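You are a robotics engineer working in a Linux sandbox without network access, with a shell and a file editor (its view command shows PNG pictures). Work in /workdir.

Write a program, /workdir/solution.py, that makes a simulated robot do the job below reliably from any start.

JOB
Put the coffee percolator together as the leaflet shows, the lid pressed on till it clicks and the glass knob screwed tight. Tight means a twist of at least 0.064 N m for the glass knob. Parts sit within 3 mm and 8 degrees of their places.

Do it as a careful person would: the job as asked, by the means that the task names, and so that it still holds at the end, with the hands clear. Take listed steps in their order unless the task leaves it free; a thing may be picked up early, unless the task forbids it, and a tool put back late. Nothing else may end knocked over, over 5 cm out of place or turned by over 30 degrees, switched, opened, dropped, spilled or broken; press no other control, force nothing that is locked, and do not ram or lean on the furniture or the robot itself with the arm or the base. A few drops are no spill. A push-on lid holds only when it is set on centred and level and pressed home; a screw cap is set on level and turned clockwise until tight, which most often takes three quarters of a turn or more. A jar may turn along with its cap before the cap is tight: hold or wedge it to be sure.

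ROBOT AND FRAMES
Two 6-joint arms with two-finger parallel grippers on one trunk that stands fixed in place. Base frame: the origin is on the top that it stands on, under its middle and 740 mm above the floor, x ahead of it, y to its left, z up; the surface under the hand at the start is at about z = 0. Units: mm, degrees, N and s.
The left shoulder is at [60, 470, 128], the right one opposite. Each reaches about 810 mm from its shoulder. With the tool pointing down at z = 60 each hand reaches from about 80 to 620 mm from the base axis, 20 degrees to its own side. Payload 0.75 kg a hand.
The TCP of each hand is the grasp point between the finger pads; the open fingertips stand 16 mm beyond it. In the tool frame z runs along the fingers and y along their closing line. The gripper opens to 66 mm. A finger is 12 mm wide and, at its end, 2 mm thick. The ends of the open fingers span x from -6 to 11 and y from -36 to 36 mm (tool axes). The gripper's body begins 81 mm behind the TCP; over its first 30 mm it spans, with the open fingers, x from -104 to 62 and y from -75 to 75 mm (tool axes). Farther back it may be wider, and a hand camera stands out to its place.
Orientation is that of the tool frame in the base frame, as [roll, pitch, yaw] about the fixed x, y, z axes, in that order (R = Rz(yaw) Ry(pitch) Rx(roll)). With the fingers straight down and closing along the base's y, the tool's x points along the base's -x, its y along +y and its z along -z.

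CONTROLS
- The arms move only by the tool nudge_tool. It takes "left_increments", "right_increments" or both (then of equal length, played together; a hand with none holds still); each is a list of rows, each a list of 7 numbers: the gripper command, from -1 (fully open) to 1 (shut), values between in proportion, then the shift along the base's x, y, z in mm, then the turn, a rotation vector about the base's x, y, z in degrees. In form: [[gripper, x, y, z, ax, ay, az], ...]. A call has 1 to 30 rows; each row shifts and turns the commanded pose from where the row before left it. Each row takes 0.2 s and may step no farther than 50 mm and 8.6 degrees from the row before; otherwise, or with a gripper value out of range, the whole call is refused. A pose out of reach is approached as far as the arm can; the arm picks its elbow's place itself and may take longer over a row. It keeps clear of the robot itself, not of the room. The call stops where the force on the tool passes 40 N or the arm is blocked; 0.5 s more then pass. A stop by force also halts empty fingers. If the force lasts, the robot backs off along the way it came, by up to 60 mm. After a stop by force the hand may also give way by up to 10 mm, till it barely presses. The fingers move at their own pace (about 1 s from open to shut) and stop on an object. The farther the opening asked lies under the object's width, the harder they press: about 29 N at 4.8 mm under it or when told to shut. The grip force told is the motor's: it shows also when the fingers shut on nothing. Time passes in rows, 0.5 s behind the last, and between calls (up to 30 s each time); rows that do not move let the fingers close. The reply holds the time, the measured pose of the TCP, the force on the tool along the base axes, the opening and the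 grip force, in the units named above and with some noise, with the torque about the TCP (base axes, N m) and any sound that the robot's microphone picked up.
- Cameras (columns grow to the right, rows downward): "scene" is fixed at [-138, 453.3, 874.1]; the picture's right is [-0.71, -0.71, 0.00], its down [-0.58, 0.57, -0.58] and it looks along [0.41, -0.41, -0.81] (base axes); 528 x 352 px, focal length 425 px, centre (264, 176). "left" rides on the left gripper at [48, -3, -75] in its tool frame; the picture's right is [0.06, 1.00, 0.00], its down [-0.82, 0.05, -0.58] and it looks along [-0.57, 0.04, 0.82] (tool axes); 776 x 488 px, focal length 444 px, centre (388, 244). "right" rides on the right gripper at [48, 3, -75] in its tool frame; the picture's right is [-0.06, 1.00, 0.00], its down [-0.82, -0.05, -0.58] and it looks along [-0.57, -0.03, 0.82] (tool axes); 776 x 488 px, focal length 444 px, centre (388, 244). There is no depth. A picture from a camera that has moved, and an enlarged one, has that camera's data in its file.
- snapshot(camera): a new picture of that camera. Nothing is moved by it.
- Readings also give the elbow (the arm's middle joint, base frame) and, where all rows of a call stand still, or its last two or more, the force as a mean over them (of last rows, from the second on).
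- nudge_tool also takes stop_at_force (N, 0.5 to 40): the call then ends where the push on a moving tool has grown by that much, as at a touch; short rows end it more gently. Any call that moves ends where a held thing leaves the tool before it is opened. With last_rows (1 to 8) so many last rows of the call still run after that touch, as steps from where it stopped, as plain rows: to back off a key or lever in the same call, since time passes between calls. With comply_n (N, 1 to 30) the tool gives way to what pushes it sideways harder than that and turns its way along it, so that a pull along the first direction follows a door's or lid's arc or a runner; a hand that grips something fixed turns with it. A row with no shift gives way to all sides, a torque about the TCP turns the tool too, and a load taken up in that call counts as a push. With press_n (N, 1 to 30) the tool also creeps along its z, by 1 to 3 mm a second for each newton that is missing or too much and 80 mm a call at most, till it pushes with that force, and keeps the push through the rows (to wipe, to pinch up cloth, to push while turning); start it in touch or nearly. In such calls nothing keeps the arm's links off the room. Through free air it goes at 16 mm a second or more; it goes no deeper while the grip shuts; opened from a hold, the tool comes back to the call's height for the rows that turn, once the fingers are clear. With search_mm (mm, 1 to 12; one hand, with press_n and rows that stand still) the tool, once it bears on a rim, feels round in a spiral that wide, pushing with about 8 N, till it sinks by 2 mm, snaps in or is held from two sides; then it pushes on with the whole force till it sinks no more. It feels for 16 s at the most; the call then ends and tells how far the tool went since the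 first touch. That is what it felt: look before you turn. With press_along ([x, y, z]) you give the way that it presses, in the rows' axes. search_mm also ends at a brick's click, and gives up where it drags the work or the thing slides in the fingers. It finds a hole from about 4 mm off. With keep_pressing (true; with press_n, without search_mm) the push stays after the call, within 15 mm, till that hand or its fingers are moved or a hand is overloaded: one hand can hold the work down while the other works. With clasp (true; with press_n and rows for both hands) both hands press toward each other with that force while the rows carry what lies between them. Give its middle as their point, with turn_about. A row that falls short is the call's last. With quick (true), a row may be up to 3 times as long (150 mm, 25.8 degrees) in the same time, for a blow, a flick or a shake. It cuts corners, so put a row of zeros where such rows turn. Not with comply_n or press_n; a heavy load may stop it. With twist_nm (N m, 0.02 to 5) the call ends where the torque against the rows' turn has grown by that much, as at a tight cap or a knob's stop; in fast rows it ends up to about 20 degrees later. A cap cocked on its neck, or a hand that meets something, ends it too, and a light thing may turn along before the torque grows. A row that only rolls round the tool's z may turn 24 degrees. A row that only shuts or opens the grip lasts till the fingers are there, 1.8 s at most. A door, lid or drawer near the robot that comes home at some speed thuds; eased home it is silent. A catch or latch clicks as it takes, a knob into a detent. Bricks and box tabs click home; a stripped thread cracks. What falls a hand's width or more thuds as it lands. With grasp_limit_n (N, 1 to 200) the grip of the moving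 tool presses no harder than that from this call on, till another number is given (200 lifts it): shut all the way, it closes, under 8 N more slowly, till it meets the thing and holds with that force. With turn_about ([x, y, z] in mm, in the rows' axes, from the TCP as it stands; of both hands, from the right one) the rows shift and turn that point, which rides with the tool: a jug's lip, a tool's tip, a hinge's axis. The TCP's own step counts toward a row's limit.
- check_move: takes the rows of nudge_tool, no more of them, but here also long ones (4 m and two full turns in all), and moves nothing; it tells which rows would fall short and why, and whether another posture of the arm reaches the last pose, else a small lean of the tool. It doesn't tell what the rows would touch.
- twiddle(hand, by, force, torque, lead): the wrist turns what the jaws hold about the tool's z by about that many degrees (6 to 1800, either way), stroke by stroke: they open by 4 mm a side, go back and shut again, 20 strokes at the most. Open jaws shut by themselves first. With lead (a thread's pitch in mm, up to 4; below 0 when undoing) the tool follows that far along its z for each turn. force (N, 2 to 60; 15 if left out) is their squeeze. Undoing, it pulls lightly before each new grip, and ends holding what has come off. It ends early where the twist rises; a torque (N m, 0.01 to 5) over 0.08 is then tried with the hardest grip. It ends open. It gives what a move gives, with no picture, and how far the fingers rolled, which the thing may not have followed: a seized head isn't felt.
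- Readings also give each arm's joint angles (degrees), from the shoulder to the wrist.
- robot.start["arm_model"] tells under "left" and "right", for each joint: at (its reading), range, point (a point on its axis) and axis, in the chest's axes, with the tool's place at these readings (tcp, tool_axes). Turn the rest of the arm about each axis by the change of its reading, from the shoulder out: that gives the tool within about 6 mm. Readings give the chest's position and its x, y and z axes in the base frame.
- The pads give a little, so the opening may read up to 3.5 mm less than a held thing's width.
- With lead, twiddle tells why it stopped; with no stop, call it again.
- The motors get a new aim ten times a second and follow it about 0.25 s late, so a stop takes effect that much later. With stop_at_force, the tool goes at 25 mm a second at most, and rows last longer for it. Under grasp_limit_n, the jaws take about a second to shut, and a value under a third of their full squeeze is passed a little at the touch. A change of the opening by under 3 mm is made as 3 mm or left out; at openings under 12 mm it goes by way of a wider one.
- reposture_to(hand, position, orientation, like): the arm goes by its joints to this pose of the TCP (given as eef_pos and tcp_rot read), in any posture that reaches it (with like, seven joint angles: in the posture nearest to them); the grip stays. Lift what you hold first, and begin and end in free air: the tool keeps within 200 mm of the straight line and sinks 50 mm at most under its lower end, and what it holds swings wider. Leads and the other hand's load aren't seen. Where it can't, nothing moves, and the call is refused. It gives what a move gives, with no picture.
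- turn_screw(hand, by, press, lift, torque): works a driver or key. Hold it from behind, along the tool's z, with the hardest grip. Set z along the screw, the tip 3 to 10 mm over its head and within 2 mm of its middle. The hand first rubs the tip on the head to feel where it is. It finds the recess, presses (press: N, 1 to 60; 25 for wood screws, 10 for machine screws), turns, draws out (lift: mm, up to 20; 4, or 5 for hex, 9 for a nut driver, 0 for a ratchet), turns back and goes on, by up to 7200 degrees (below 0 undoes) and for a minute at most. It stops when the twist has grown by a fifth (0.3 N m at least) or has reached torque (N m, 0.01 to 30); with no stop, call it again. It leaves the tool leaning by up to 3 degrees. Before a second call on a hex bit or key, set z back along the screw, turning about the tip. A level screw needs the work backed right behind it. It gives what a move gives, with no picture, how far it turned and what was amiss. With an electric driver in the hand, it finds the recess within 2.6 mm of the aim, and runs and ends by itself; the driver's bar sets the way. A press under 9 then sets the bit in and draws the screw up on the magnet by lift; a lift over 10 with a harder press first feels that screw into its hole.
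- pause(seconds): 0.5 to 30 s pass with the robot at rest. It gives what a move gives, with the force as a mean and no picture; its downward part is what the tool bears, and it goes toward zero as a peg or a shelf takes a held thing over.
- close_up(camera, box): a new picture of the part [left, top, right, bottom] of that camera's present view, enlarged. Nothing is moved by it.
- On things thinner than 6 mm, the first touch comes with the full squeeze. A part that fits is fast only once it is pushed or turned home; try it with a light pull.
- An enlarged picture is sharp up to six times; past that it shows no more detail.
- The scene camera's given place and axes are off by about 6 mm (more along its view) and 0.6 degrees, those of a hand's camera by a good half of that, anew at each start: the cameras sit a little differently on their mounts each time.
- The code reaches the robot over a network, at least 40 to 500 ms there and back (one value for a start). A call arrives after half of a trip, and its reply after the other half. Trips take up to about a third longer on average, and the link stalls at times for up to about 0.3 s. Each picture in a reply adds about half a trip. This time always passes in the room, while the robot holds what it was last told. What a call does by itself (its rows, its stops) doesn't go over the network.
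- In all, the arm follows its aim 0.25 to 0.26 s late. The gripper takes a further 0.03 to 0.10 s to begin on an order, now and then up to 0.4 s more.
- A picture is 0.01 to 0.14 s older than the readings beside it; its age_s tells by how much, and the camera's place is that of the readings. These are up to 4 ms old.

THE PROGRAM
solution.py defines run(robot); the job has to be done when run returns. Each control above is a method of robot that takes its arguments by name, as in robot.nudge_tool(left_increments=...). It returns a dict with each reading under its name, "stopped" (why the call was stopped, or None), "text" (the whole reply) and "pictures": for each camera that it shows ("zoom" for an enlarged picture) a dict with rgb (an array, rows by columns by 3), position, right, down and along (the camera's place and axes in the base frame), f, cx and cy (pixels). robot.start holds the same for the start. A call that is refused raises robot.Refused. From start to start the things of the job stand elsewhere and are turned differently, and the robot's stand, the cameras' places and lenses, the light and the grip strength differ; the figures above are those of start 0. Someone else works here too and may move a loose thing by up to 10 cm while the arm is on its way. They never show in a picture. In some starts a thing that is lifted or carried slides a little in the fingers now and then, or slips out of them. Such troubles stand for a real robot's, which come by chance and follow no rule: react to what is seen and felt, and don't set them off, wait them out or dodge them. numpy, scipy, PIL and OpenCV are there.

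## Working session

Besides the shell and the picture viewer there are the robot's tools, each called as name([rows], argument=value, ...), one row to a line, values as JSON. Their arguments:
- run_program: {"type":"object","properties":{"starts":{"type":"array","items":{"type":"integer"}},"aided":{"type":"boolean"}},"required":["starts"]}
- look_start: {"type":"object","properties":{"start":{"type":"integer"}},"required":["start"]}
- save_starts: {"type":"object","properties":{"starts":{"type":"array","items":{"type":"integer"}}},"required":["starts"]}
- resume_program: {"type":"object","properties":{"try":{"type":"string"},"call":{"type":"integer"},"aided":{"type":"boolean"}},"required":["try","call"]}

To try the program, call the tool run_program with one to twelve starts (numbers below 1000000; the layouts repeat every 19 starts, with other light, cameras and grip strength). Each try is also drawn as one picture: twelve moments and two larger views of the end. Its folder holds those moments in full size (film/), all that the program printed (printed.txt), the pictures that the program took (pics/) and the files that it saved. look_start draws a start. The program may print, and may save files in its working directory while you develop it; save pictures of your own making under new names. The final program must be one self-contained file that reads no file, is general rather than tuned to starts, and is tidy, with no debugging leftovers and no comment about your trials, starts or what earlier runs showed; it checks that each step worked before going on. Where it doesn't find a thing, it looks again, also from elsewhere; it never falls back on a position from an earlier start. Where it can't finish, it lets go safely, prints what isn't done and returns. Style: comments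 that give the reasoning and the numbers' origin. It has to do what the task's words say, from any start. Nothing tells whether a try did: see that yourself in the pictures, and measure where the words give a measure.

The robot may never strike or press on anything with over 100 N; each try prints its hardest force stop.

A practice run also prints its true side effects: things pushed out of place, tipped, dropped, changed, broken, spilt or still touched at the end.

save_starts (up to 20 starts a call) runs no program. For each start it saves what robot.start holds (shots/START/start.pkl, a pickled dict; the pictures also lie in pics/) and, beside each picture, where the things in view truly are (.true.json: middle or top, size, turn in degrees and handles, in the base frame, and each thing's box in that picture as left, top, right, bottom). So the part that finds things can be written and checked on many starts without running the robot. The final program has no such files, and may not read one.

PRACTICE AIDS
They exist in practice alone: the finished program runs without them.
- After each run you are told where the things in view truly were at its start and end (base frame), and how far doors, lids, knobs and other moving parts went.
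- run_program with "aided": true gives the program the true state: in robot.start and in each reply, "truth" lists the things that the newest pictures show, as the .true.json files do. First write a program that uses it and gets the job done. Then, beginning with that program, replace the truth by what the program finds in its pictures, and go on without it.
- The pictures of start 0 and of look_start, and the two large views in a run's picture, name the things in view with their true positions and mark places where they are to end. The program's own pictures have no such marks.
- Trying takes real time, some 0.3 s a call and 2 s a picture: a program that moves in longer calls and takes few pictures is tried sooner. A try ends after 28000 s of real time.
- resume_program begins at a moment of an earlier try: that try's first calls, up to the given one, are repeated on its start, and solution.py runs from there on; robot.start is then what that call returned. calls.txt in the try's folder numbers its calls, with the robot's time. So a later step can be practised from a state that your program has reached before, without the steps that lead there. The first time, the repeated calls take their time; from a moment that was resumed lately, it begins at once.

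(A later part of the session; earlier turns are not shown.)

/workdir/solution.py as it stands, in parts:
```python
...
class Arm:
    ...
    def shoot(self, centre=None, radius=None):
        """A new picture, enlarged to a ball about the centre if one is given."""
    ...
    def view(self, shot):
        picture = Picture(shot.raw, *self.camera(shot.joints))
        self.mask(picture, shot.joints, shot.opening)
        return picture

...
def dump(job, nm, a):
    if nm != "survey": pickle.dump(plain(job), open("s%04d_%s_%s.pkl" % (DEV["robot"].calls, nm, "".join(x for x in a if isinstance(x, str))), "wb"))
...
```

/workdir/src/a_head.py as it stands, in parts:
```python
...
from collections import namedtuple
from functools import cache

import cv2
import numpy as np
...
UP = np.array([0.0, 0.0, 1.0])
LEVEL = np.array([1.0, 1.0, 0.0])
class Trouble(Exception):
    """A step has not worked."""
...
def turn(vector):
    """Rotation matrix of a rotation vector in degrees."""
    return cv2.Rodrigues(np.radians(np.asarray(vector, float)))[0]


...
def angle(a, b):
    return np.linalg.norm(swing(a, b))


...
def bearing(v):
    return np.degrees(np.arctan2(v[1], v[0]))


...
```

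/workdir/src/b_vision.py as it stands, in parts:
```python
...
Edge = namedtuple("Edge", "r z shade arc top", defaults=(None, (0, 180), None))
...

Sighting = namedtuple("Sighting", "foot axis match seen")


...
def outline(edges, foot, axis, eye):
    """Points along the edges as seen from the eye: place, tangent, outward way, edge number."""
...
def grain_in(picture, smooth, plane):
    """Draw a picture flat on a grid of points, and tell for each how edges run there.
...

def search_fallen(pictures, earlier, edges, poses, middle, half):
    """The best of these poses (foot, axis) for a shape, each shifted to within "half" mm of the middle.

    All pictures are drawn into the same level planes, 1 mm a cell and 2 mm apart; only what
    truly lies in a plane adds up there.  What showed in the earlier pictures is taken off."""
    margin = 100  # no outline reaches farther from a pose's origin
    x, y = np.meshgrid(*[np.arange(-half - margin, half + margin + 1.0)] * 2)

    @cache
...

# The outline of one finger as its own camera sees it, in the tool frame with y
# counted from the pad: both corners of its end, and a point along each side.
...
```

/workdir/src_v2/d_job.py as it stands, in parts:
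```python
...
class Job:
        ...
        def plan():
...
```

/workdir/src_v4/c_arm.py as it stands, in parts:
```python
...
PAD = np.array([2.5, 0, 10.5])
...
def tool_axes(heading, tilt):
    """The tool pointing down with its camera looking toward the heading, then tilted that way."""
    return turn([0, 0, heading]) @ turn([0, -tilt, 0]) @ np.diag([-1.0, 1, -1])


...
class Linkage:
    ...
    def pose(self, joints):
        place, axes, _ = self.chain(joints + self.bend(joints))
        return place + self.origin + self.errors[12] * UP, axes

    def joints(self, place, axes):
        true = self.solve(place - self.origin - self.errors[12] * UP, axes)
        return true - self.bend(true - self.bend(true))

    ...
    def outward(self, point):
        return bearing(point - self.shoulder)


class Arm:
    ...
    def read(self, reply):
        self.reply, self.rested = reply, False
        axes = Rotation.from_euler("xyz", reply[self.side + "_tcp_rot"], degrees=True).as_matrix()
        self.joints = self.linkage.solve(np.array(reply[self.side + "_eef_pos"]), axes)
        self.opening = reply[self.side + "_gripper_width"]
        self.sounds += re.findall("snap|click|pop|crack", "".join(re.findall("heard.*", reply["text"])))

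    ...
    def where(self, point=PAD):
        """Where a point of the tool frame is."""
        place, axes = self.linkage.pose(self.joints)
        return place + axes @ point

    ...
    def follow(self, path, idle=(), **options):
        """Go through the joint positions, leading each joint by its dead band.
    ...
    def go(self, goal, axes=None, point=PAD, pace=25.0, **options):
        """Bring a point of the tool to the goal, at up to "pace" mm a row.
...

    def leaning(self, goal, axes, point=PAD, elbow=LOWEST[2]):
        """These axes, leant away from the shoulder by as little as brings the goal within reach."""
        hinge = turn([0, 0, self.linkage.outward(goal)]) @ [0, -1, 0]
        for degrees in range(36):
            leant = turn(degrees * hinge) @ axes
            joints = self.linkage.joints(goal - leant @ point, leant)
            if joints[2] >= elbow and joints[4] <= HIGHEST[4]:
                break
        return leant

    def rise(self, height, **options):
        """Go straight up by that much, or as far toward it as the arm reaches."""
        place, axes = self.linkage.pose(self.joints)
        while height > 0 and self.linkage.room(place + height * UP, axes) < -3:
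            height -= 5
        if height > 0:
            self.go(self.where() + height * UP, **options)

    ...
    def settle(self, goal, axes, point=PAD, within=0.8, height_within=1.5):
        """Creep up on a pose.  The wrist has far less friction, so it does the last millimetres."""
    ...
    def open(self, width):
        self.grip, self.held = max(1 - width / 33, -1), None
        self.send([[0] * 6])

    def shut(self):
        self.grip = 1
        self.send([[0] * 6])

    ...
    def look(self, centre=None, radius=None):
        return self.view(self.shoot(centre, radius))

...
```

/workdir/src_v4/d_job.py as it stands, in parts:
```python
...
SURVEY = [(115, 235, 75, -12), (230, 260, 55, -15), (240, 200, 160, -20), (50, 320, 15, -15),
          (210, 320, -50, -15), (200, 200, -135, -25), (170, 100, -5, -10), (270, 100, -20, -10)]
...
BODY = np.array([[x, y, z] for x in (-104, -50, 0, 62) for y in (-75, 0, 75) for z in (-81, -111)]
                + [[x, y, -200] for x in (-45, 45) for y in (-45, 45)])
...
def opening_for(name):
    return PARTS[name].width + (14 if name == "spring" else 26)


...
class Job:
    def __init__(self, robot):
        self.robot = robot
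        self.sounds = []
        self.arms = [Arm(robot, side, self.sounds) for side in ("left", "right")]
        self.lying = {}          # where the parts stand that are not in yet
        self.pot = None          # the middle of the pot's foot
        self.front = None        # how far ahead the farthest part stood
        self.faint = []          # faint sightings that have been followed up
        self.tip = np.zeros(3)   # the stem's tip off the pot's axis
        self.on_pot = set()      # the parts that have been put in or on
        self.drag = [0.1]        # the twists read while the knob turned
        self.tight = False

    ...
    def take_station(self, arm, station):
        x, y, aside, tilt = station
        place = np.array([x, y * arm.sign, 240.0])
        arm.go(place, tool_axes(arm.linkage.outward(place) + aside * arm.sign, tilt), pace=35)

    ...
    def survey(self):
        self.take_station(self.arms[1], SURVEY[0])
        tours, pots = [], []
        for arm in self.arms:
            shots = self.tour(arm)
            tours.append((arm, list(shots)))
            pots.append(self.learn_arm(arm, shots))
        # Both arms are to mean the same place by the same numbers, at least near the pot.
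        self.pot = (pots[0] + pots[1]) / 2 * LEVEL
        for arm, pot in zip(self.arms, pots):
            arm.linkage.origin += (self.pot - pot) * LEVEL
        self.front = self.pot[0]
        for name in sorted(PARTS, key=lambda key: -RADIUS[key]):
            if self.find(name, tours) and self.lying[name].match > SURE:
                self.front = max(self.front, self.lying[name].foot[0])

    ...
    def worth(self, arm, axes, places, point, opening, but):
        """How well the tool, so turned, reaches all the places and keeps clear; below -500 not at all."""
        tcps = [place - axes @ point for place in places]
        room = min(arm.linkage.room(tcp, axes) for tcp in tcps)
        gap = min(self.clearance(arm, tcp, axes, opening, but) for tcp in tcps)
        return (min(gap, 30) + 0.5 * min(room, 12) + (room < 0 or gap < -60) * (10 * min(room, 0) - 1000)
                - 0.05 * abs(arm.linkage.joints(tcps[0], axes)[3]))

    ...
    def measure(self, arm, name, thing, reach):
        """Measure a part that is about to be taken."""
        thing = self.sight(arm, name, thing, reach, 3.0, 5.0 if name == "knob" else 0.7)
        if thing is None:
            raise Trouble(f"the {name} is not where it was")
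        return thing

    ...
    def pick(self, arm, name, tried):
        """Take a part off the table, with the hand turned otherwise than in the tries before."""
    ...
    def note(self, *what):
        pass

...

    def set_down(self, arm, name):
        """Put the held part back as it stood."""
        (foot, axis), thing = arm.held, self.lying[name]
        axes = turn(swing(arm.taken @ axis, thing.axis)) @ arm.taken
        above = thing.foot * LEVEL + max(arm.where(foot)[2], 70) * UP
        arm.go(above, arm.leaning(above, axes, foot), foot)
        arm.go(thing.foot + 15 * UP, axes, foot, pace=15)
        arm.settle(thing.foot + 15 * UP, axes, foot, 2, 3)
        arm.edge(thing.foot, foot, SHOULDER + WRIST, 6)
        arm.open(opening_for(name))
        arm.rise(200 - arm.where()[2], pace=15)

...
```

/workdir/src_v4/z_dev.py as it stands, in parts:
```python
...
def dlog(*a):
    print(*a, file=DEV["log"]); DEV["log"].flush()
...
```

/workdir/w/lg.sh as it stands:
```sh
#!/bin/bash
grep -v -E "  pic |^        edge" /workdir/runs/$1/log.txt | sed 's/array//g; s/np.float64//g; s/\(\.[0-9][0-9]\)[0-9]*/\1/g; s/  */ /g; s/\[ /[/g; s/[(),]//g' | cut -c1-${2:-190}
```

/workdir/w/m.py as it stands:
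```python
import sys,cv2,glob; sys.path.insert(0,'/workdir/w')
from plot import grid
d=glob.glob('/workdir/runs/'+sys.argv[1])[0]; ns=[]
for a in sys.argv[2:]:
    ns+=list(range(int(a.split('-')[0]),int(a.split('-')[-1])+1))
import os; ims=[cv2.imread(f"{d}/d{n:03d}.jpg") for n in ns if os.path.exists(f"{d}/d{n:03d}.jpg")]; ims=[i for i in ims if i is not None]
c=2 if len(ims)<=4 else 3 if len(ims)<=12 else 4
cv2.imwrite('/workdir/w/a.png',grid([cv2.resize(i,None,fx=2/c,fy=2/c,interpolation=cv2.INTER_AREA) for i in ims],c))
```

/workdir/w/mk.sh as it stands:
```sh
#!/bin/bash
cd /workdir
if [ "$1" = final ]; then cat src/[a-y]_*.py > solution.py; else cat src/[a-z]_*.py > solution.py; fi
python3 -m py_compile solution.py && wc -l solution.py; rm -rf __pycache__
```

View /workdir/start0/pics/000_scene.png

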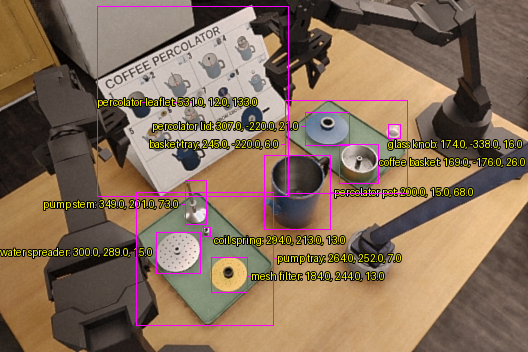

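```bash
cd /workdir; python3 w/m.py 026_start46 1-3; cat runs/026_start46/log.txt; tail -30 runs/026_start46/solution.py | cut -c1-200; w/lg.sh 025_start46 | sed -n 1,60p
```

```text
      pic 1 l 
      pic 2 l 
      pic 3 l 
end cpu 1
_run = run
def run(robot):
    DEV["robot"] = Proxy(robot)
    try:
        if "RESUME" in globals():
            import base64; DEV["robot"].calls = RESUME[0]
            job = unplain(pickle.loads(base64.b64decode(RESUME[1])), DEV["robot"])
            job.faint = getattr(job, "faint", [])
            for a in job.arms:
                a.sounds = job.sounds; a.stops = getattr(a, "stops", 0); a.taken = getattr(a, "taken", None)
                if not hasattr(a.linkage, "ranges"): a.linkage.ranges = np.array([[-173, -102, 4, -173, -103, -173], [173, 68, 176, 173, 124, 173.]])
            resumed(job)
        else: _run(DEV["robot"])
    except Exception: dlog(traceback.format_exc()); print("CRASH", traceback.format_exc()[-150:])
    finally:
        flush(); dlog("end cpu %.0f" % time.process_time())
        for r in DEV["recs"]: r["fits"] = [([tuple(x) for x in e], tuple(s)) for e, s in r["fits"]]
        pickle.dump(DEV["recs"], open("recs.pkl", "wb"))

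RESUME=(98,'gASVPTwAAAAAAACMBF9fb2KUjANKb2KUfZQojAZzb3VuZHOUXZSMBGFybXOUXZQoaACMA0FybZR9lCiMBHNpZGWUjARsZWZ0lGgDXZSMBHNpZ26USwGMB2xpbmthZ2WUaACMB0xpbmthZ2WUfZQojAhzaG91bGRlcpSMFm51bXB5Ll9jb3JlLm11bHRp
def resumed(job):
    L, R = job.arms
    job.get_clear(L, "stem"); L.open(66)
    c = np.array([295., 112, 15])
    for aside, tilt, d in ((-110, -33, 0), (-20, -33, 0), (150, -33, 0)):
        ax = tool_axes(L.linkage.outward(c) + aside, tilt)
        eye = c + 260 * UP
        g = eye + ax @ (PAD - L.mount[0])
        L.go(g, L.leaning(g, ax)); L.look(c, 75)

== survey call 0 t 0.0 0.0 cpu 0
cal left 13 12 fsfsfssffspbp [1. 0.5 1. 0.8 1. 0.9 0.9 0.8 1.2 0.4 0.8 0.7] [0.36 -0.04 2.75 0.42 -0.93 -0.09 0.11 -0.15 -0.05 0.04 0.15 -0.02 0.04] [1.95 1.87 -1.5 ]
votes pot [[309.0 -39.0 0.0] 1.15 2]
cal left 16 15 fsfsfssffspbpppp [1. 0.6 1. 0.8 1. 0.9 0.9 0.8 1.2 0.4 0.8 0.7 0.5 0.5 0.3] [0.3 -0.06 2.75 0.44 -0.89 -0.04 0.15 -0.12 -0.09 0.02 0.15 -0.02 -0.05] [1.95 1.87 -1.5 ]
votes pot [[309.0 -39.0 0.0] 2.62 3]
cal right 12 11 lblblbbfspfs [0.9 0.7 0.8 0.4 0.1 0.5 0.9 3. 2. 1.8 2.5] [0.29 0.13 0.5 -1.74 -0.75 -0.27 -0.05 -0.2 -0.07 -0.19 0.01 -0.02 -0.02] [-8.28 4.66 4.33]
votes pot [[309.0 -45.0 2.0] 0.99 1]
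cal right 15 14 lblblbbfspfsppp [0.8 0.7 0.8 1.1 0.1 0.5 0.7 3.5 1.3 1.3 3. 0.7 1. 1.1] [0.19 -0.14 0.5 -1.75 -0.91 -0.09 0.35 -0.28 -0.27 -0.1 -0. -0.03 -0.07] [-8.28 4.66 4.33]
votes pot [[309.0 -45.0 1.0] 2.76 3]
votes lid [[343.0 -274.0 5.0] 2.87 3]
votes spreader [[341.0 253.0 5.0] 4.35 5 [201.0 -264.0 3.0] 0.95 2 [217.0 -266.0 2.0] 0.27 1]
votes basket [[202.0 -260.0 5.0] 5.37 6]
votes filter [[231.0 250.0 5.0] 6.61 7]
votes stem [[390.0 163.0 6.0] 3.67 5]
votes knob [[265.0 -388.0 4.0] 0.27 1]
votes spring [[318.0 170.0 5.0] 4.78 5 [28.0 -23.0 5.0] 0.13 1]
== pick stem call 77 t 104.0 202.6 cpu 46
 heading 165 35.47
 sight stem [387.79 163.37 5.62] [-1.89 0.86 -0.18] [0.18 0.12] 0.82 pad [390.01 164.02 184.38] w 66.1
 heading 165 40.45
 sight stem [387.86 163.1  5. ] [0.07 -0.26 -0.63] [0.09 0. ] 0.68 pad [388.08 165.32 165.07] w 66.1
 sight stem [388.01 162.96 5.21] [0.15 -0.14 0.22] [0.09 0.07] 0.71 pad [387.71 164.37 121.55] w 33.9
 >> 98 nudge_tool stopped in row 5 left hand: the held thing left the tool; the commanded pose is now the measured one stopped in row 5 left hand: the held thing left the tool; the commanded
!! pick stem the left arm was stopped: stopped in row 5 left hand: the held thing left the tool; the commanded pose is now the measured one
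== recover stem call 98 t 249.9 202.6 cpu 47
== refind stem call 101 t 254.2 202.6 cpu 47
votes pot [[309.0 -43.0 -0.0] 1.46 3]
votes stem []
== refind stem call 134 t 326.3 202.6 cpu 51
votes pot [[309.0 -42.0 1.0] 2.59 3]
votes stem [[522.0 195.0 5.0] 0.13 1]
!! recover stem the stem is not to be found
== recover stem call 166 t 326.3 394.8 cpu 55
== refind stem call 168 t 400.4 394.8 cpu 55
votes pot [[309.0 -42.0 -0.0] 1.48 3]
votes stem []
== refind stem call 200 t 465.0 394.8 cpu 59
votes pot [[309.0 -42.0 0.0] 2.59 3]
votes stem [[526.0 200.0 4.0] 0.13 1 [512.0 176.0 5.0] 0.13 1]
!! recover stem the stem is not to be found
== recover stem call 232 t 465.0 532.8 cpu 63
== refind stem call 234 t 538.4 532.8 cpu 63
votes pot [[309.0 -43.0 -0.0] 1.45 3]
votes stem []
== refind stem call 266 t 602.9 532.8 cpu 67
votes pot [[309.0 -42.0 0.0] 2.6 3]
votes stem [[512.0 178.0 5.0] 0.29 2]
!! recover stem the stem is not to be found
== recover stem call 298 t 602.9 670.8 cpu 70
== refind stem call 300 t 676.1 670.8 cpu 70
votes pot [[309.0 -42.0 -0.0] 1.4 3]
votes stem []
== refind stem call 332 t 740.6 670.8 cpu 74
votes pot [[309.0 -43.0 1.0] 2.66 3]
votes stem [[525.0 199.0 4.0] 0.14 1]
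!! recover stem the stem is not to be found
== recover stem call 364 t 740.6 809.0 cpu 78
== refind stem call 366 t 814.3 809.0 cpu 78
votes pot [[309.0 -42.0 -0.0] 1.47 3]
votes stem []
```

View /workdir/w/a.png

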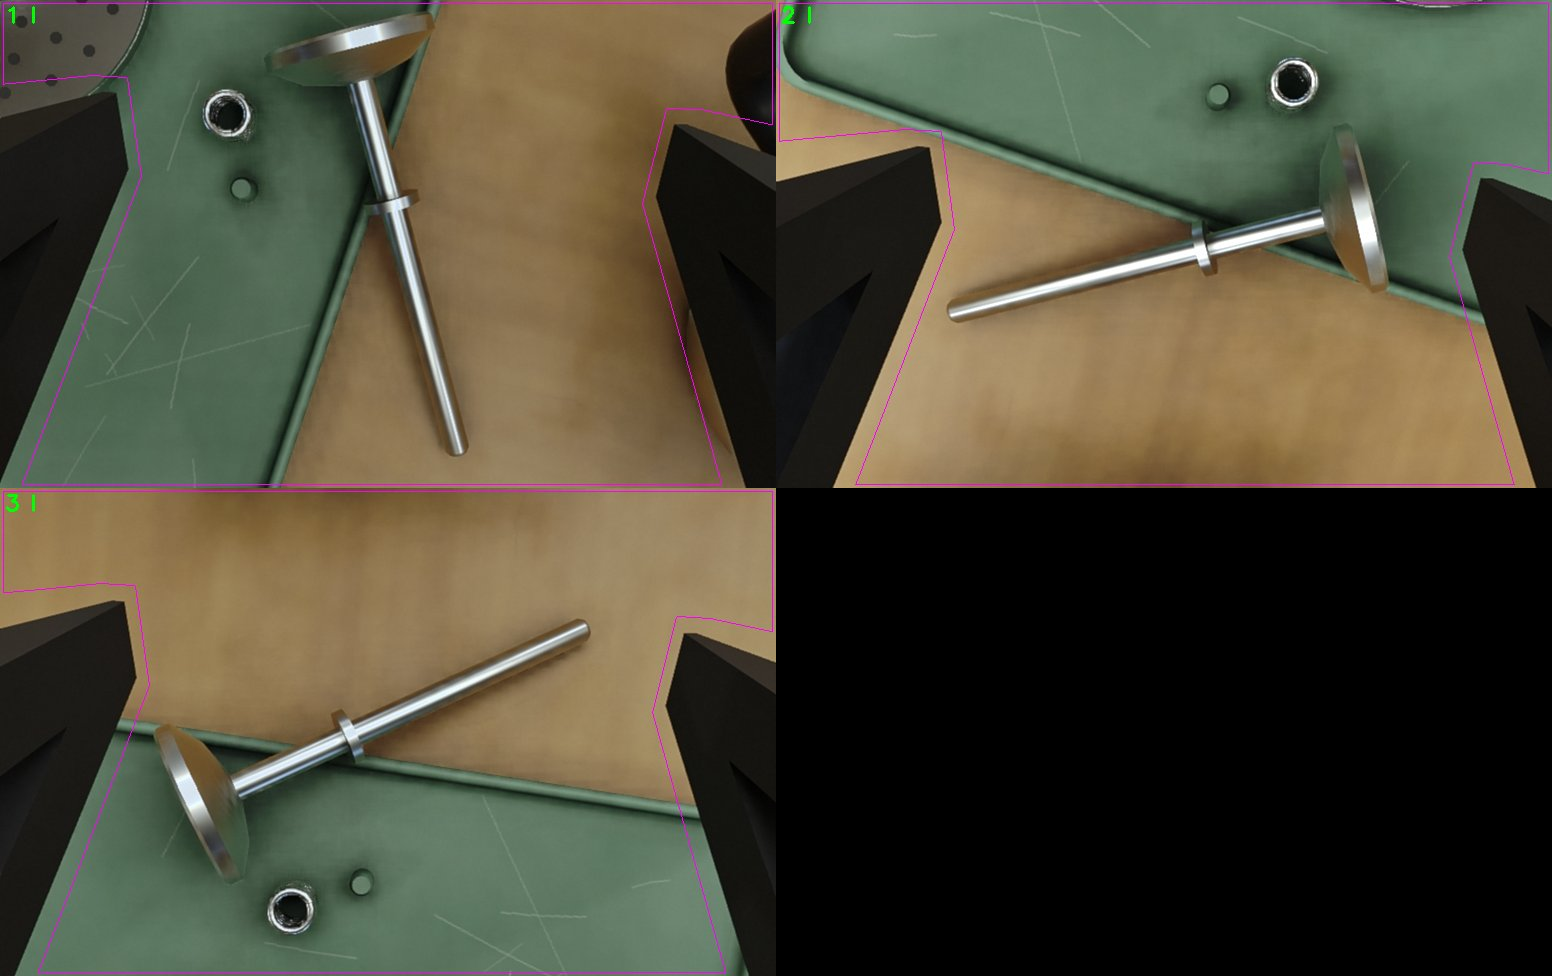

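```bash
cd /workdir; cp -r src src_v5; python3 - <<'EOF'
import re
p='src/b_vision.py'; s=open(p).read()
s=s.replace('''Sighting = namedtuple("Sighting", "foot axis match seen")
''','''# The ways in which the slim parts may come to lie after a slip: what then shows from above,
# the slope of the axis (degrees), and a place to grip: how far from the foot, how high it lies.
Fall = namedtuple("Fall", "edges slope hold height")
TOP = (0, 60)
FALLS = {
    "stem": [Fall([Edge(25, 0, arc=TOP), Edge(25, 4, arc=TOP), Edge(8.8, 48.5, arc=TOP), Edge(2.5, 17, top=44),
                   Edge(2.5, 54, top=92), Edge(2.5, 94, top=131)], -9.5, 80, 16)],
    "spring": [Fall([Edge(7.3, z, arc=TOP) for z in (1, 4.5, 8, 11.5, 15)], 0, 8, 12)],
    "knob": [Fall([Edge(12.7, 0), Edge(18, 6)], -90, 16, 21),
             Fall([Edge(18, 6, arc=TOP), Edge(18, 10, arc=TOP), Edge(16, 12, top=23)], -8, 16, 22)],
}

Sighting = namedtuple("Sighting", "foot axis match seen")
''')
open(p,'w').write(s)

p='src/c_arm.py'; s=open(p).read()
s=s.replace('''    def leaning(self, goal, axes''','''    def wheel(self, goal, axes):
        """Go straight to the goal with a large turn of the tool, made the way that its joints would."""
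        first, start, end = self.where(), self.joints, self.linkage.joints(goal - axes @ PAD, axes)
        shares = np.linspace(0, 1, 6 + int(np.abs(end - start).max() / 3))[1:]
        frames = [(s, self.linkage.pose(start + s * (end - start))[1]) for s in shares ** 2 * (3 - 2 * shares)]
        self.follow([self.linkage.joints(first + s * (goal - first) - frame @ PAD, frame) for s, frame in frames])

    def leaning(self, goal, axes''')
open(p,'w').write(s)

p='src/d_job.py'; s=open(p).read()
s=s.replace('''        room = min(arm.linkage.room(tcp, axes) for tcp in tcps)
''','''        # The trays' rims stand under 15 mm high.
        room = min(*(arm.linkage.room(tcp, axes) for tcp in tcps), (tcps[0] + BODY @ axes.T)[:, 2].min() - 15)
''')
s=s.replace('''    def set_down(self, arm, name):''','''    def overturn(self, arm, name, grip, headings, degrees, goal):
        """Grip a part across one of these headings, raise its end there by so much, and leave it at the goal.

        The tool leans one way to take it and the other way to leave it."""
        def best(place, turns, tilt):
            options = [tool_axes(heading, tilt) for heading in turns]
            worths = [self.worth(arm, axes, [place, place * LEVEL + 220 * UP], PAD, opening_for(name), name)
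                      for axes in options]
            return max(worths), options[np.argmax(worths)]

        plans = [best(grip, np.add(headings, 90 + 90 * side), side * lean)
                 + best(goal, range(0, 360, 15), side * (lean - degrees))
                 for side in (-1, 1) for lean in range(15, 61, 5)]
        first, take, second, leave = max(plans, key=lambda plan: min(plan[0], plan[2]) + 0.1 * (plan[0] + plan[2]))
        self.note("overturn", first, second, angle(-take[:, 2], UP), angle(-leave[:, 2], UP), take[2, 0])
        if min(first, second) < -500:
            raise Trouble(f"there is no room to stand the {name} up")
        arm.open(opening_for(name))
        for place, axes in ((grip, take), (goal, leave)):
            arm.wheel(place * LEVEL + 220 * UP, axes)
            arm.go(place + 30 * UP, axes, pace=15)
            arm.settle(place + 30 * UP, axes, PAD, 2, 3)
            arm.go(place + 5 * UP, axes, pace=6)
            arm.settle(place, axes, PAD, 1.5)
            self.note("at", arm.where() - place, arm.joints)
            if place is grip:
                arm.shut()
            else:
                arm.open(opening_for(name))
            self.note("width", arm.opening)
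            arm.rise(220 - arm.where()[2], pace=15)
        arm.open(66)
        arm.wheel(goal * LEVEL + 220 * UP, tool_axes(arm.linkage.outward(goal), -10))

    def set_down(self, arm, name):''')
open(p,'w').write(s)
EOF
cat > w/lay.txt <<'EOF'
def views(A, c):
    for aside in (-60, 60):
        axes = tool_axes(A.linkage.outward(c) + aside, -15)
        goal = c + axes @ (PAD - A.mount[0] - 280 * A.mount[1][:, 2])
        A.go(goal, A.leaning(goal, axes)); A.look(c, 85); A.look(c, 35)
for name, A, hold, deg, h in (("spring", L, 9, 85, 14), ("knob", R, 17, 95, 25)):
    try:
        A.open(66)
        c = job.lying[name].foot * LEVEL
        job.overturn(A, name, c + (5 + hold) * UP, range(0, 360, 30), deg, c + h * UP)
        views(A, c + h * UP)
        job.take_station(A, SURVEY[0])
    except Trouble as t:
        dlog("LAY trouble", t)
EOF
python3 w/res.py 025_start47 124 "$(cat w/lay.txt)"
```

```text
1465 solution.py
/workdir/runs/025_start47/s0124_pick_spring.pkl
```

resume_program(try="025_start47", call=124)

```text
start 47: the program ran to its end; ended at 440 s after 70 calls; force stops 0; side effects: none; picture: runs/028_start47/film.png
truly, at the start (base frame, mm): percolator pot middle [170.0, 14.0, 68.0], turned -102.0 degrees; pump stem middle [348.0, 209.0, 73.0], turned -86.0 degrees; coil spring middle [300.0, 182.0, 13.0], turned -19.0 degrees; coffee basket middle [169.0, -204.0, 26.0], turned -88.0 degrees; mesh filter middle [192.0, 209.0, 13.0], turned 90.0 degrees; water spreader middle [292.0, 293.0, 15.0], turned -86.0 degrees; percolator lid middle [305.0, -231.0, 21.0], turned -88.0 degrees; glass knob middle [204.0, -306.0, 21.0], turned -61.0 degrees; pump tray middle [260.0, 253.0, 7.0], turned -86.0 degrees; basket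 tray middle [243.0, -233.0, 6.0], turned -88.0 degrees; percolator leaflet middle [530.0, 35.0, 133.0], turned -86.0 degrees
truly, at the end (base frame, mm): percolator pot middle [170.0, 14.0, 68.0], turned -102.0 degrees; pump stem middle [170.0, 21.0, 72.0], turned -116.0 degrees; coil spring middle [299.0, 184.0, 12.0], turned -106.0 degrees; coffee basket middle [169.0, -204.0, 26.0], turned -88.0 degrees; mesh filter middle [192.0, 209.0, 13.0], turned 90.0 degrees; water spreader middle [292.0, 293.0, 15.0], turned -86.0 degrees; percolator lid middle [305.0, -231.0, 21.0], turned -88.0 degrees; glass knob middle [200.0, -308.0, 21.0], turned -99.0 degrees; basket tray middle [243.0, -233.0, 6.0], turned -88.0 degrees; pump tray middle [260.0, 253.0, 7.0], turned -86.0 degrees
```

```bash
cd /workdir; w/lg.sh 028_start47; python3 w/m.py 028_start47 1-8
```

```text
 overturn 5.85 9.88 49.99 35.0 -0.76
 at [-0.66 -0.36 0.54] [-25.12 21.44 119.6 -59.07 63.09 136. ]
 width 13.6
 at [-1.09 0.87 -0.29] [-64.23 6.81 134.35 62.52 29.66 80.62]
 width 29.4
 overturn 32.13 25.35 40.0 55.0 0.64
 at [-0.25 -0.76 -0.17] [14.27 -3.26 149.43 43.37 55.69 44.29]
 width 33.4
 at [-0.43 -0.42 -0.11] [5.9 6.41 148.31 49.84 66.07 -151.27]
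 width 58.4
end cpu 3
```

View /workdir/w/a.png

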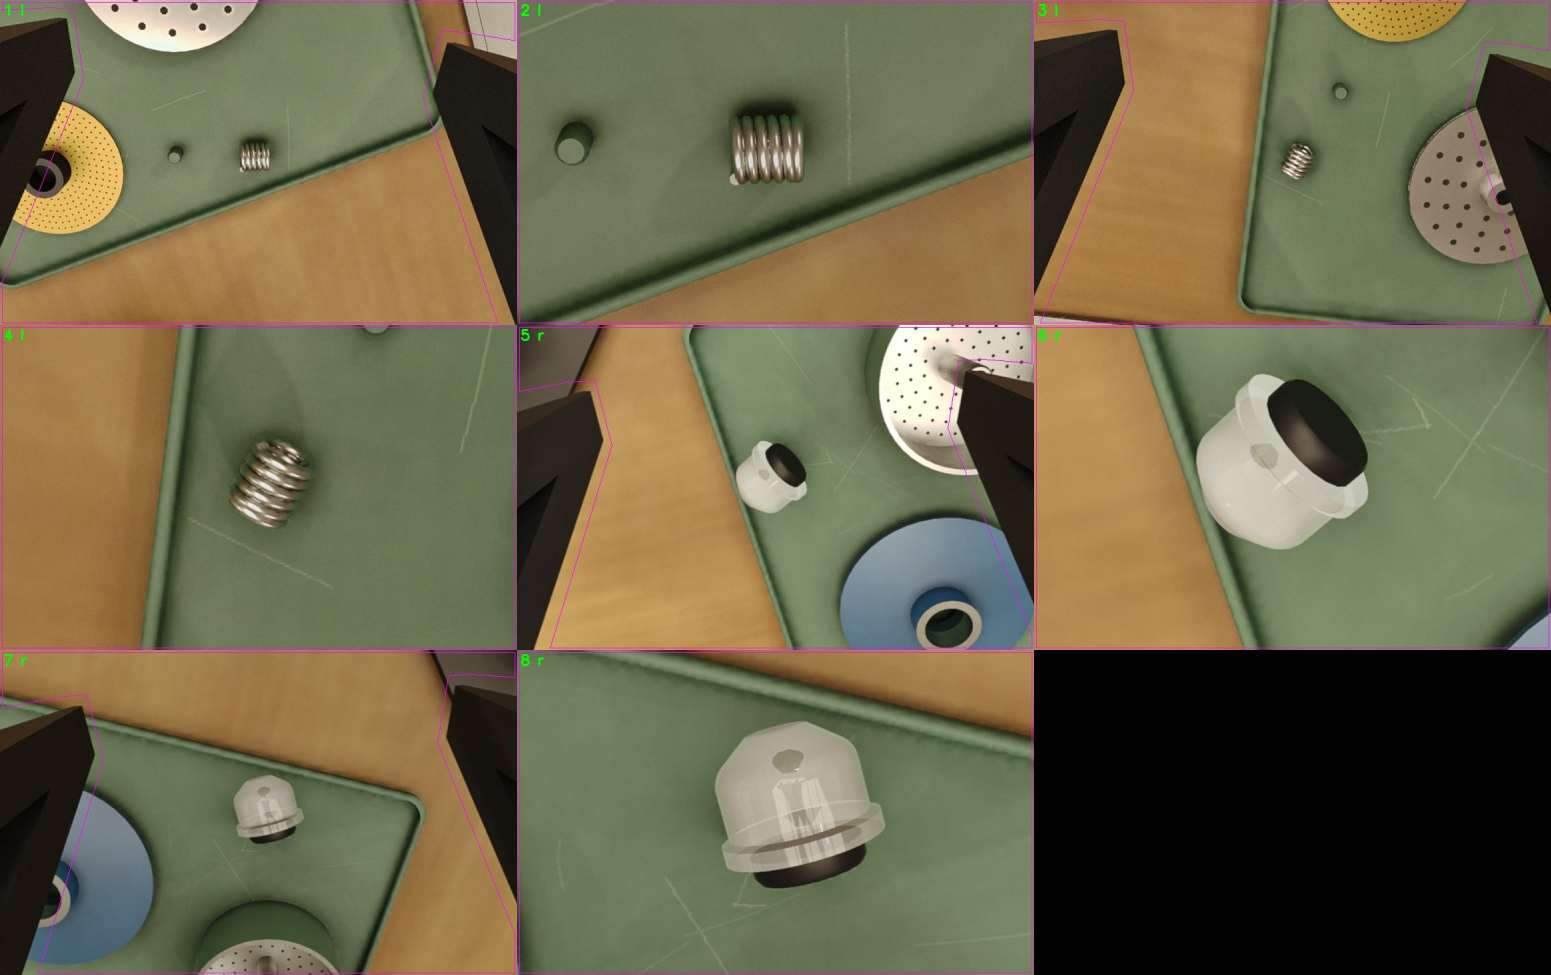

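```bash
cd /workdir; python3 - <<'EOF'
p='src/b_vision.py'; s=open(p).read()
a=s.index('def search_fallen('); b=s.index('# The outline of one finger')
s=s[:a]+'''def search_fallen(pictures, earlier, fall, middle, half, slopes=(0,), heights=(0,)):
    """Where a fallen part lies within "half" mm of the middle: its place to grip, and its axis.

    All pictures are drawn into the same level planes, 1 mm a cell and 2 mm apart; only what
    truly lies in a plane adds up there.  What showed in the earlier pictures is taken off."""
    margin = fall.hold + 20  # no outline reaches farther from the place to grip
    x, y = np.meshgrid(*[np.arange(-half - margin, half + margin + 1.0)] * 2)

    @cache
    def grain_at(level):
        plane = np.dstack([x + middle[0], y + middle[1], 0 * x + 2 * level])
        now, then = (sum((grain_in(p, p.rgb, plane) for p in group), np.zeros((3, 1, 1)))
                     for group in (pictures, earlier))
        change = now[:2] / (now[2] + 0.5) - then[:2] / (then[2] + 0.5) * (now[2] > 0)
        return cv2.GaussianBlur(np.dstack(change).astype(np.float32), (0, 0), 1)

    found = []
    # From one heading to the next no edge moves by more than 4 mm.
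    for heading, slope, height in product(np.arange(0, 360, 300 / margin), slopes, heights):
        axis = turn([0, 0, heading]) @ turn([0, -fall.slope - slope, 0]) @ [1, 0, 0]
        grip = (fall.height + height) * UP
        points, tangents, _, number = outline(fall.edges, grip - fall.hold * axis, axis, 1e4 * UP)
        doubled = -np.c_[tangents[:, 0] ** 2 - tangents[:, 1] ** 2, 2 * tangents[:, 0] * tangents[:, 1]]
        scores = np.zeros((len(fall.edges), 2 * half + 1, 2 * half + 1), np.float32)
        cells = np.rint(points / [1, 1, 2]).astype(int) + [margin, margin, 0]
        for (j, i, level), way, k in zip(cells, doubled / np.bincount(number)[number, None], number):
            scores[k] += cv2.transform(grain_at(level)[i:i + 2 * half + 1, j:j + 2 * half + 1], way[None])
        # By the geometric mean every edge has to show: a tray's rim alone is no stem.
        score = np.exp(np.log(np.maximum(scores, 0.03)).mean(0))
        i, j = np.unravel_index(score.argmax(), score.shape)
        found.append(Sighting(grip + middle * LEVEL + [j - half, i - half, 0], axis, score[i, j], 1))
    return max(found, key=lambda s: s.match)


'''+s[b:]
open(p,'w').write(s)
p='src/a_head.py'; s=open(p).read()
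s=s.replace("from functools import cache\n","from functools import cache\nfrom itertools import product\n")
open(p,'w').write(s)

p='src/d_job.py'; s=open(p).read()
s=s.replace('''            tours.append((arm, list(shots)))
''','''            tours.append((arm, list(shots)))
            self.at_first[arm.side] = list(shots)
''')
s=s.replace('''        self.faint = []          # faint sightings that have been followed up
''','''        self.faint = []          # faint sightings that have been followed up
        self.at_first = {}       # each arm's survey pictures
''')
open(p,'w').write(s)
EOF
cat > w/topple.py <<'EOF'

def topple(job, name, rng, twice=False):
    A = job.arms[int(job.lying[name].foot[1] < job.pot[1])]
    c = job.lying[name].foot * LEVEL
    if name == "stem":
        job.pick(A, name, [])
        for _ in range(50):
            h = rng.uniform(0, 360); way = turn([0, 0, h]) @ [1, 0, 0]
            axes = turn(48 * np.cross(UP, way)) @ A.axes; goal = c + 80 * way + 115 * UP
            if job.worth(A, axes, [goal, goal + 80 * UP], PAD, 40, name) > 10: break
        A.wheel(goal + 80 * UP, axes); A.go(goal, axes); A.open(50); A.rise(100); A.open(66)
        A.wheel(c + 240 * UP, tool_axes(A.linkage.outward(c), -10))
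    else:
        hold, deg, h = dict(spring=(9, 85, 20), knob=(17, 92, 26))[name]
        A.open(66)
        job.lying[name] = job.lying[name]._replace(foot=c + 5 * UP)
        A.go(c + 170 * UP, tool_axes(A.linkage.outward(c), -15)); c = job.measure(A, name, job.lying[name], 15).foot * LEVEL
        take, leave = job.overturn(A, name, c + (5 + hold) * UP, range(0, 360, 30), deg, c + h * UP)
        if twice:
            job.overturn(A, name, c + 22 * UP, [bearing(leave @ take.T @ UP) + 180], 85, c + 25 * UP)
    job.take_station(A, SURVEY[0])
    return A
EOF
cat > w/collect.py <<'EOF'

def _run(robot):
    job = Job(robot); job.survey()
    rng = np.random.default_rng(int(abs(job.pot[0] * 100 + job.pot[1] * 1000)))
    out = dict(home={k: v.foot for k, v in job.lying.items()}, close={}, arm={}, truth={})
    for name in ("spring", "knob", "stem"):
        try: out["arm"][name] = topple(job, name, rng, name == "knob" and rng.random() < .5).side
        except Trouble as t: dlog("topple", name, t)
    pack = lambda p: dict(p.__dict__, rgb=p.rgb.astype("u1"), fits=None)
    out["first"] = {a.side: [pack(a.view(s)) for s in job.at_first[a.side]] for a in job.arms}; out["now"] = {}
    for a in job.arms:
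        shots = []
        for st in SURVEY:
            job.take_station(a, st); shots.append(a.shoot())
        out["now"][a.side] = [pack(a.view(s)) for s in shots]
        job.take_station(a, SURVEY[0])
    tr = robot.snapshot(camera="scene")["truth"]; dlog(tr)
    tr = tr if isinstance(tr, list) else tr.get("things", tr)
    for name, side in out["arm"].items():
        A = job.arms[side == "right"]
        hit = [t for t in tr if name in t["name"]]
        c = np.array(hit[0]["middle"]) if hit else out["home"][name] + 12 * UP
        out["truth"][name] = c; out["close"][name] = []
        for aside in (-60, 60):
            axes = tool_axes(A.linkage.outward(c) + aside, -15)
            goal = c + axes @ (PAD - A.mount[0] - 280 * A.mount[1][:, 2])
            A.go(goal, A.leaning(goal, axes)); out["close"][name].append(pack(A.look(c, 85 if name == "stem" else 45)))
        job.take_station(A, SURVEY[0])
    pickle.dump(out, open("fall.pkl", "wb"))
EOF
python3 - <<'EOF'
p='/workdir/src/d_job.py'; s=open(p).read()
s=s.replace('''        arm.wheel(goal * LEVEL + 220 * UP, tool_axes(arm.linkage.outward(goal), -10))
''','''        arm.wheel(goal * LEVEL + 220 * UP, tool_axes(arm.linkage.outward(goal), -10))
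        return take, leave
''')
open(p,'w').write(s)
EOF
ls shots/* | head; cat shots/0/pics/*scene*.true.json | head -c 900; w/mk.sh; cat w/topple.py w/collect.py >> solution.py
```

```text
shots/0:
pics
start.pkl

shots/1:
pics
start.pkl

shots/10:
pics
{"time_s": 0.0, "things": [{"name": "percolator pot", "centre": [200.0, 15.0, 68.0], "size": [201.0, 112.0, 135.0], "yaw": -92.0, "tilt": 0, "foot_top_z": [0.0, 135.0], "box": [264, 155, 330, 229]}, {"name": "pump stem", "centre": [349.0, 201.0, 73.0], "size": [50.0, 50.0, 135.0], "yaw": -91.0, "tilt": 0, "foot_top_z": [5.0, 140.0], "box": [185, 180, 206, 224]}, {"name": "coil spring", "centre": [294.0, 213.0, 13.0], "size": [15.0, 15.0, 16.0], "yaw": 109.0, "tilt": 0, "foot_top_z": [5.0, 21.0], "box": [203, 227, 210, 236]}, {"name": "coffee basket", "centre": [169.0, -176.0, 26.0], "size": [88.0, 88.0, 42.0], "yaw": -34.0, "tilt": 0, "foot_top_z": [5.0, 47.0], "box": [339, 144, 378, 183]}, {"name": "mesh filter", "centre": [184.0, 244.0, 13.0], "size": [77.0, 77.0, 16.0], "yaw": -84.0, "tilt": 0, "foot_top_z": [5.0, 21.0], "box": [211, 257, 247, 292]}, {"name": "water spreader", "centre1472 solution.py
```

```bash
cd /workdir; sed -i 's/hit\[0\]\["middle"\]/hit[0]["centre"]/; s/tr = robot.snapshot(camera="scene")\["truth"\]; dlog(tr)/tr = robot.snapshot(camera="scene")["truth"]/' w/collect.py
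python3 - <<'EOF'
p='/workdir/w/collect.py'; s=open(p).read()
s=s.replace('''    pickle.dump(out''','''    pickle.dump(out''').replace('''        out["truth"][name] = c;''','''        dlog("TRUTH", hit); out["truth"][name] = c;''')
s=s.replace('''    tr = robot.snapshot''','''    pickle.dump(out, open("fall.pkl", "wb"))
    tr = robot.snapshot''')
open(p,'w').write(s)
EOF
w/mk.sh; cat w/topple.py w/collect.py >> solution.py
```

```text
1472 solution.py
```

run_program(starts=[0,2,3,4,5,6], aided=true)

```text
start 0: the program ran to its end; ended at 642 s after 262 calls; force stops 1, the hardest at 41 N; side effects: none; picture: runs/029_start0/film.png
truly, at the start (base frame, mm): percolator pot middle [200.0, 15.0, 68.0], turned -92.0 degrees; pump stem middle [349.0, 201.0, 73.0], turned -91.0 degrees; coil spring middle [294.0, 213.0, 13.0], turned 109.0 degrees; coffee basket middle [169.0, -176.0, 26.0], turned -34.0 degrees; mesh filter middle [184.0, 244.0, 13.0], turned -84.0 degrees; water spreader middle [300.0, 289.0, 15.0], turned -91.0 degrees; percolator lid middle [307.0, -220.0, 21.0], turned -90.0 degrees; glass knob middle [174.0, -338.0, 16.0], turned -144.0 degrees; pump tray middle [264.0, 252.0, 7.0], turned -91.0 degrees; basket tray middle [245.0, -220.0, 6.0], turned -90.0 degrees; percolator leaflet middle [531.0, 12.0, 133.0], turned -94.0 degrees
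truly, at the end (base frame, mm): percolator pot middle [200.0, 15.0, 68.0], turned -92.0 degrees; pump stem middle [349.0, 189.0, 73.0], turned -90.0 degrees; coil spring middle [294.0, 215.0, 12.0], turned 166.0 degrees; coffee basket middle [169.0, -176.0, 26.0], turned -34.0 degrees; mesh filter middle [184.0, 244.0, 13.0], turned -84.0 degrees; water spreader middle [300.0, 289.0, 15.0], turned -91.0 degrees; percolator lid middle [307.0, -220.0, 21.0], turned -90.0 degrees; glass knob middle [174.0, -339.0, 16.0], turned 31.0 degrees; basket tray middle [245.0, -220.0, 6.0], turned -90.0 degrees; pump tray middle [264.0, 252.0, 7.0], turned -91.0 degrees

start 2: the program ran to its end; ended at 656 s after 260 calls; force stops 0; side effects: none; picture: runs/029_start2/film.png
truly, at the start (base frame, mm): percolator pot middle [274.0, -51.0, 68.0], turned 32.0 degrees; pump stem middle [393.0, 167.0, 73.0], turned -95.0 degrees; coil spring middle [250.0, 171.0, 13.0], turned -47.0 degrees; coffee basket middle [187.0, -266.0, 26.0], turned -82.0 degrees; mesh filter middle [240.0, 262.0, 13.0], turned -95.0 degrees; water spreader middle [350.0, 259.0, 15.0], turned -95.0 degrees; percolator lid middle [325.0, -278.0, 21.0], turned -82.0 degrees; glass knob middle [220.0, -345.0, 21.0], turned -148.0 degrees; pump tray middle [312.0, 224.0, 7.0], turned -95.0 degrees; percolator leaflet middle [577.0, -54.0, 133.0], turned -87.0 degrees; basket tray middle [264.0, -287.0, 6.0], turned -82.0 degrees
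truly, at the end (base frame, mm): percolator pot middle [274.0, -51.0, 68.0], turned 32.0 degrees; pump stem middle [410.0, 176.0, 73.0], turned -104.0 degrees; coil spring middle [250.0, 171.0, 12.0], turned 104.0 degrees; coffee basket middle [187.0, -266.0, 26.0], turned -82.0 degrees; mesh filter middle [240.0, 262.0, 13.0], turned -95.0 degrees; water spreader middle [350.0, 259.0, 15.0], turned -95.0 degrees; percolator lid middle [325.0, -278.0, 21.0], turned -82.0 degrees; glass knob middle [218.0, -344.0, 21.0], turned 23.0 degrees; basket tray middle [264.0, -287.0, 6.0], turned -82.0 degrees; pump tray middle [312.0, 224.0, 7.0], turned -95.0 degrees

start 3: the program ran to its end; ended at 578 s after 234 calls; force stops 0; side effects: none; picture: runs/029_start3/film.png
truly, at the start (base frame, mm): percolator pot middle [189.0, 12.0, 68.0], turned 23.0 degrees; pump stem middle [278.0, 207.0, 73.0], turned -90.0 degrees; coil spring middle [132.0, 195.0, 13.0], turned 25.0 degrees; coffee basket middle [98.0, -175.0, 26.0], turned -94.0 degrees; mesh filter middle [115.0, 267.0, 13.0], turned 171.0 degrees; water spreader middle [228.0, 295.0, 15.0], turned -90.0 degrees; percolator lid middle [228.0, -180.0, 21.0], turned -80.0 degrees; glass knob middle [154.0, -333.0, 16.0], turned 143.0 degrees; percolator leaflet middle [465.0, 143.0, 133.0], turned -87.0 degrees; pump tray middle [193.0, 257.0, 7.0], turned -90.0 degrees; basket tray middle [169.0, -212.0, 6.0], turned -94.0 degrees
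truly, at the end (base frame, mm): percolator pot middle [189.0, 12.0, 68.0], turned 23.0 degrees; pump stem middle [283.0, 197.0, 73.0], turned -81.0 degrees; coil spring middle [132.0, 196.0, 12.0], turned -74.0 degrees; coffee basket middle [98.0, -175.0, 26.0], turned -94.0 degrees; mesh filter middle [115.0, 267.0, 13.0], turned 171.0 degrees; water spreader middle [228.0, 295.0, 15.0], turned -90.0 degrees; percolator lid middle [228.0, -180.0, 21.0], turned -80.0 degrees; glass knob middle [153.0, -325.0, 16.0], turned -121.0 degrees; basket tray middle [169.0, -212.0, 6.0], turned -94.0 degrees; pump tray middle [193.0, 257.0, 7.0], turned -90.0 degrees; percolator leaflet middle [465.0, 143.0, 133.0], turned -87.0 degrees

start 4: the program ran to its end; ended at 721 s after 265 calls; force stops 0; side effects: none; picture: runs/029_start4/film.png
truly, at the start (base frame, mm): percolator pot middle [302.0, -22.0, 68.0], turned -19.0 degrees; pump stem middle [381.0, 212.0, 73.0], turned -92.0 degrees; coil spring middle [248.0, 219.0, 13.0], turned 0.0 degrees; coffee basket middle [206.0, -208.0, 26.0], turned 98.0 degrees; mesh filter middle [224.0, 299.0, 13.0], turned -92.0 degrees; water spreader middle [334.0, 302.0, 15.0], turned -92.0 degrees; percolator lid middle [337.0, -198.0, 21.0], turned 103.0 degrees; glass knob middle [233.0, -336.0, 18.0], turned 25.0 degrees; pump tray middle [297.0, 265.0, 7.0], turned -92.0 degrees; basket tray middle [294.0, -224.0, 6.0], turned -88.0 degrees; percolator leaflet middle [572.0, 0.0, 133.0], turned -92.0 degrees
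truly, at the end (base frame, mm): percolator pot middle [302.0, -22.0, 68.0], turned -19.0 degrees; pump stem middle [381.0, 203.0, 73.0], turned -102.0 degrees; coil spring middle [249.0, 223.0, 12.0], turned -61.0 degrees; coffee basket middle [207.0, -200.0, 26.0], turned 96.0 degrees; mesh filter middle [224.0, 299.0, 13.0], turned -92.0 degrees; water spreader middle [334.0, 302.0, 15.0], turned -92.0 degrees; percolator lid middle [338.0, -194.0, 21.0], turned 101.0 degrees; glass knob middle [203.0, -397.0, 17.0], turned 174.0 degrees; basket tray middle [294.0, -218.0, 6.0], turned -89.0 degrees; pump tray middle [297.0, 265.0, 7.0], turned -92.0 degrees

start 5: the program ran to its end; ended at 692 s after 261 calls; force stops 1, the hardest at 49 N; side effects: none; picture: runs/029_start5/film.png
truly, at the start (base frame, mm): percolator pot middle [178.0, -54.0, 68.0], turned 21.0 degrees; pump stem middle [283.0, 142.0, 73.0], turned -88.0 degrees; coil spring middle [161.0, 141.0, 13.0], turned 87.0 degrees; coffee basket middle [129.0, -236.0, 26.0], turned -92.0 degrees; mesh filter middle [121.0, 219.0, 13.0], turned -88.0 degrees; water spreader middle [231.0, 229.0, 15.0], turned -88.0 degrees; percolator lid middle [277.0, -253.0, 21.0], turned -72.0 degrees; glass knob middle [120.0, -327.0, 21.0], turned -75.0 degrees; percolator leaflet middle [475.0, 57.0, 133.0], turned -93.0 degrees; pump tray middle [197.0, 189.0, 7.0], turned -88.0 degrees; basket tray middle [201.0, -271.0, 6.0], turned -92.0 degrees
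truly, at the end (base frame, mm): percolator pot middle [178.0, -54.0, 68.0], turned 21.0 degrees; pump stem middle [291.0, 134.0, 73.0], turned -90.0 degrees; coil spring middle [160.0, 140.0, 12.0], turned -91.0 degrees; coffee basket middle [129.0, -236.0, 26.0], turned -92.0 degrees; mesh filter middle [121.0, 219.0, 13.0], turned -88.0 degrees; water spreader middle [231.0, 229.0, 15.0], turned -88.0 degrees; percolator lid middle [278.0, -253.0, 21.0], turned -72.0 degrees; glass knob middle [121.0, -326.0, 21.0], turned -74.0 degrees; pump tray middle [197.0, 189.0, 7.0], turned -88.0 degrees; basket tray middle [201.0, -271.0, 6.0], turned -92.0 degrees; percolator leaflet middle [475.0, 57.0, 133.0], turned -93.0 degrees

start 6: the program ran to its end; ended at 657 s after 248 calls; force stops 1, the hardest at 44 N; side effects: none; picture: runs/029_start6/film.png
truly, at the start (base frame, mm): percolator pot middle [256.0, 5.0, 68.0], turned -148.0 degrees; pump stem middle [331.0, 225.0, 73.0], turned -87.0 degrees; coffee basket middle [188.0, -223.0, 26.0], turned -88.0 degrees; mesh filter middle [170.0, 226.0, 13.0], turned 119.0 degrees; water spreader middle [276.0, 310.0, 15.0], turned -87.0 degrees; percolator lid middle [325.0, -250.0, 21.0], turned -88.0 degrees; percolator leaflet middle [529.0, -23.0, 133.0], turned -93.0 degrees; basket tray middle [263.0, -253.0, 6.0], turned -88.0 degrees; pump tray middle [243.0, 270.0, 7.0], turned -87.0 degrees
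truly, at the end (base frame, mm): percolator pot middle [256.0, 5.0, 68.0], turned -148.0 degrees; pump stem middle [345.0, 230.0, 73.0], turned -83.0 degrees; coffee basket middle [189.0, -223.0, 26.0], turned -88.0 degrees; mesh filter middle [170.0, 226.0, 13.0], turned 119.0 degrees; water spreader middle [276.0, 310.0, 15.0], turned -87.0 degrees; percolator lid middle [325.0, -250.0, 21.0], turned -88.0 degrees; glass knob middle [180.0, -316.0, 21.0], turned 71.0 degrees; pump tray middle [243.0, 270.0, 7.0], turned -87.0 degrees; basket tray middle [263.0, -252.0, 6.0], turned -88.0 degrees
```

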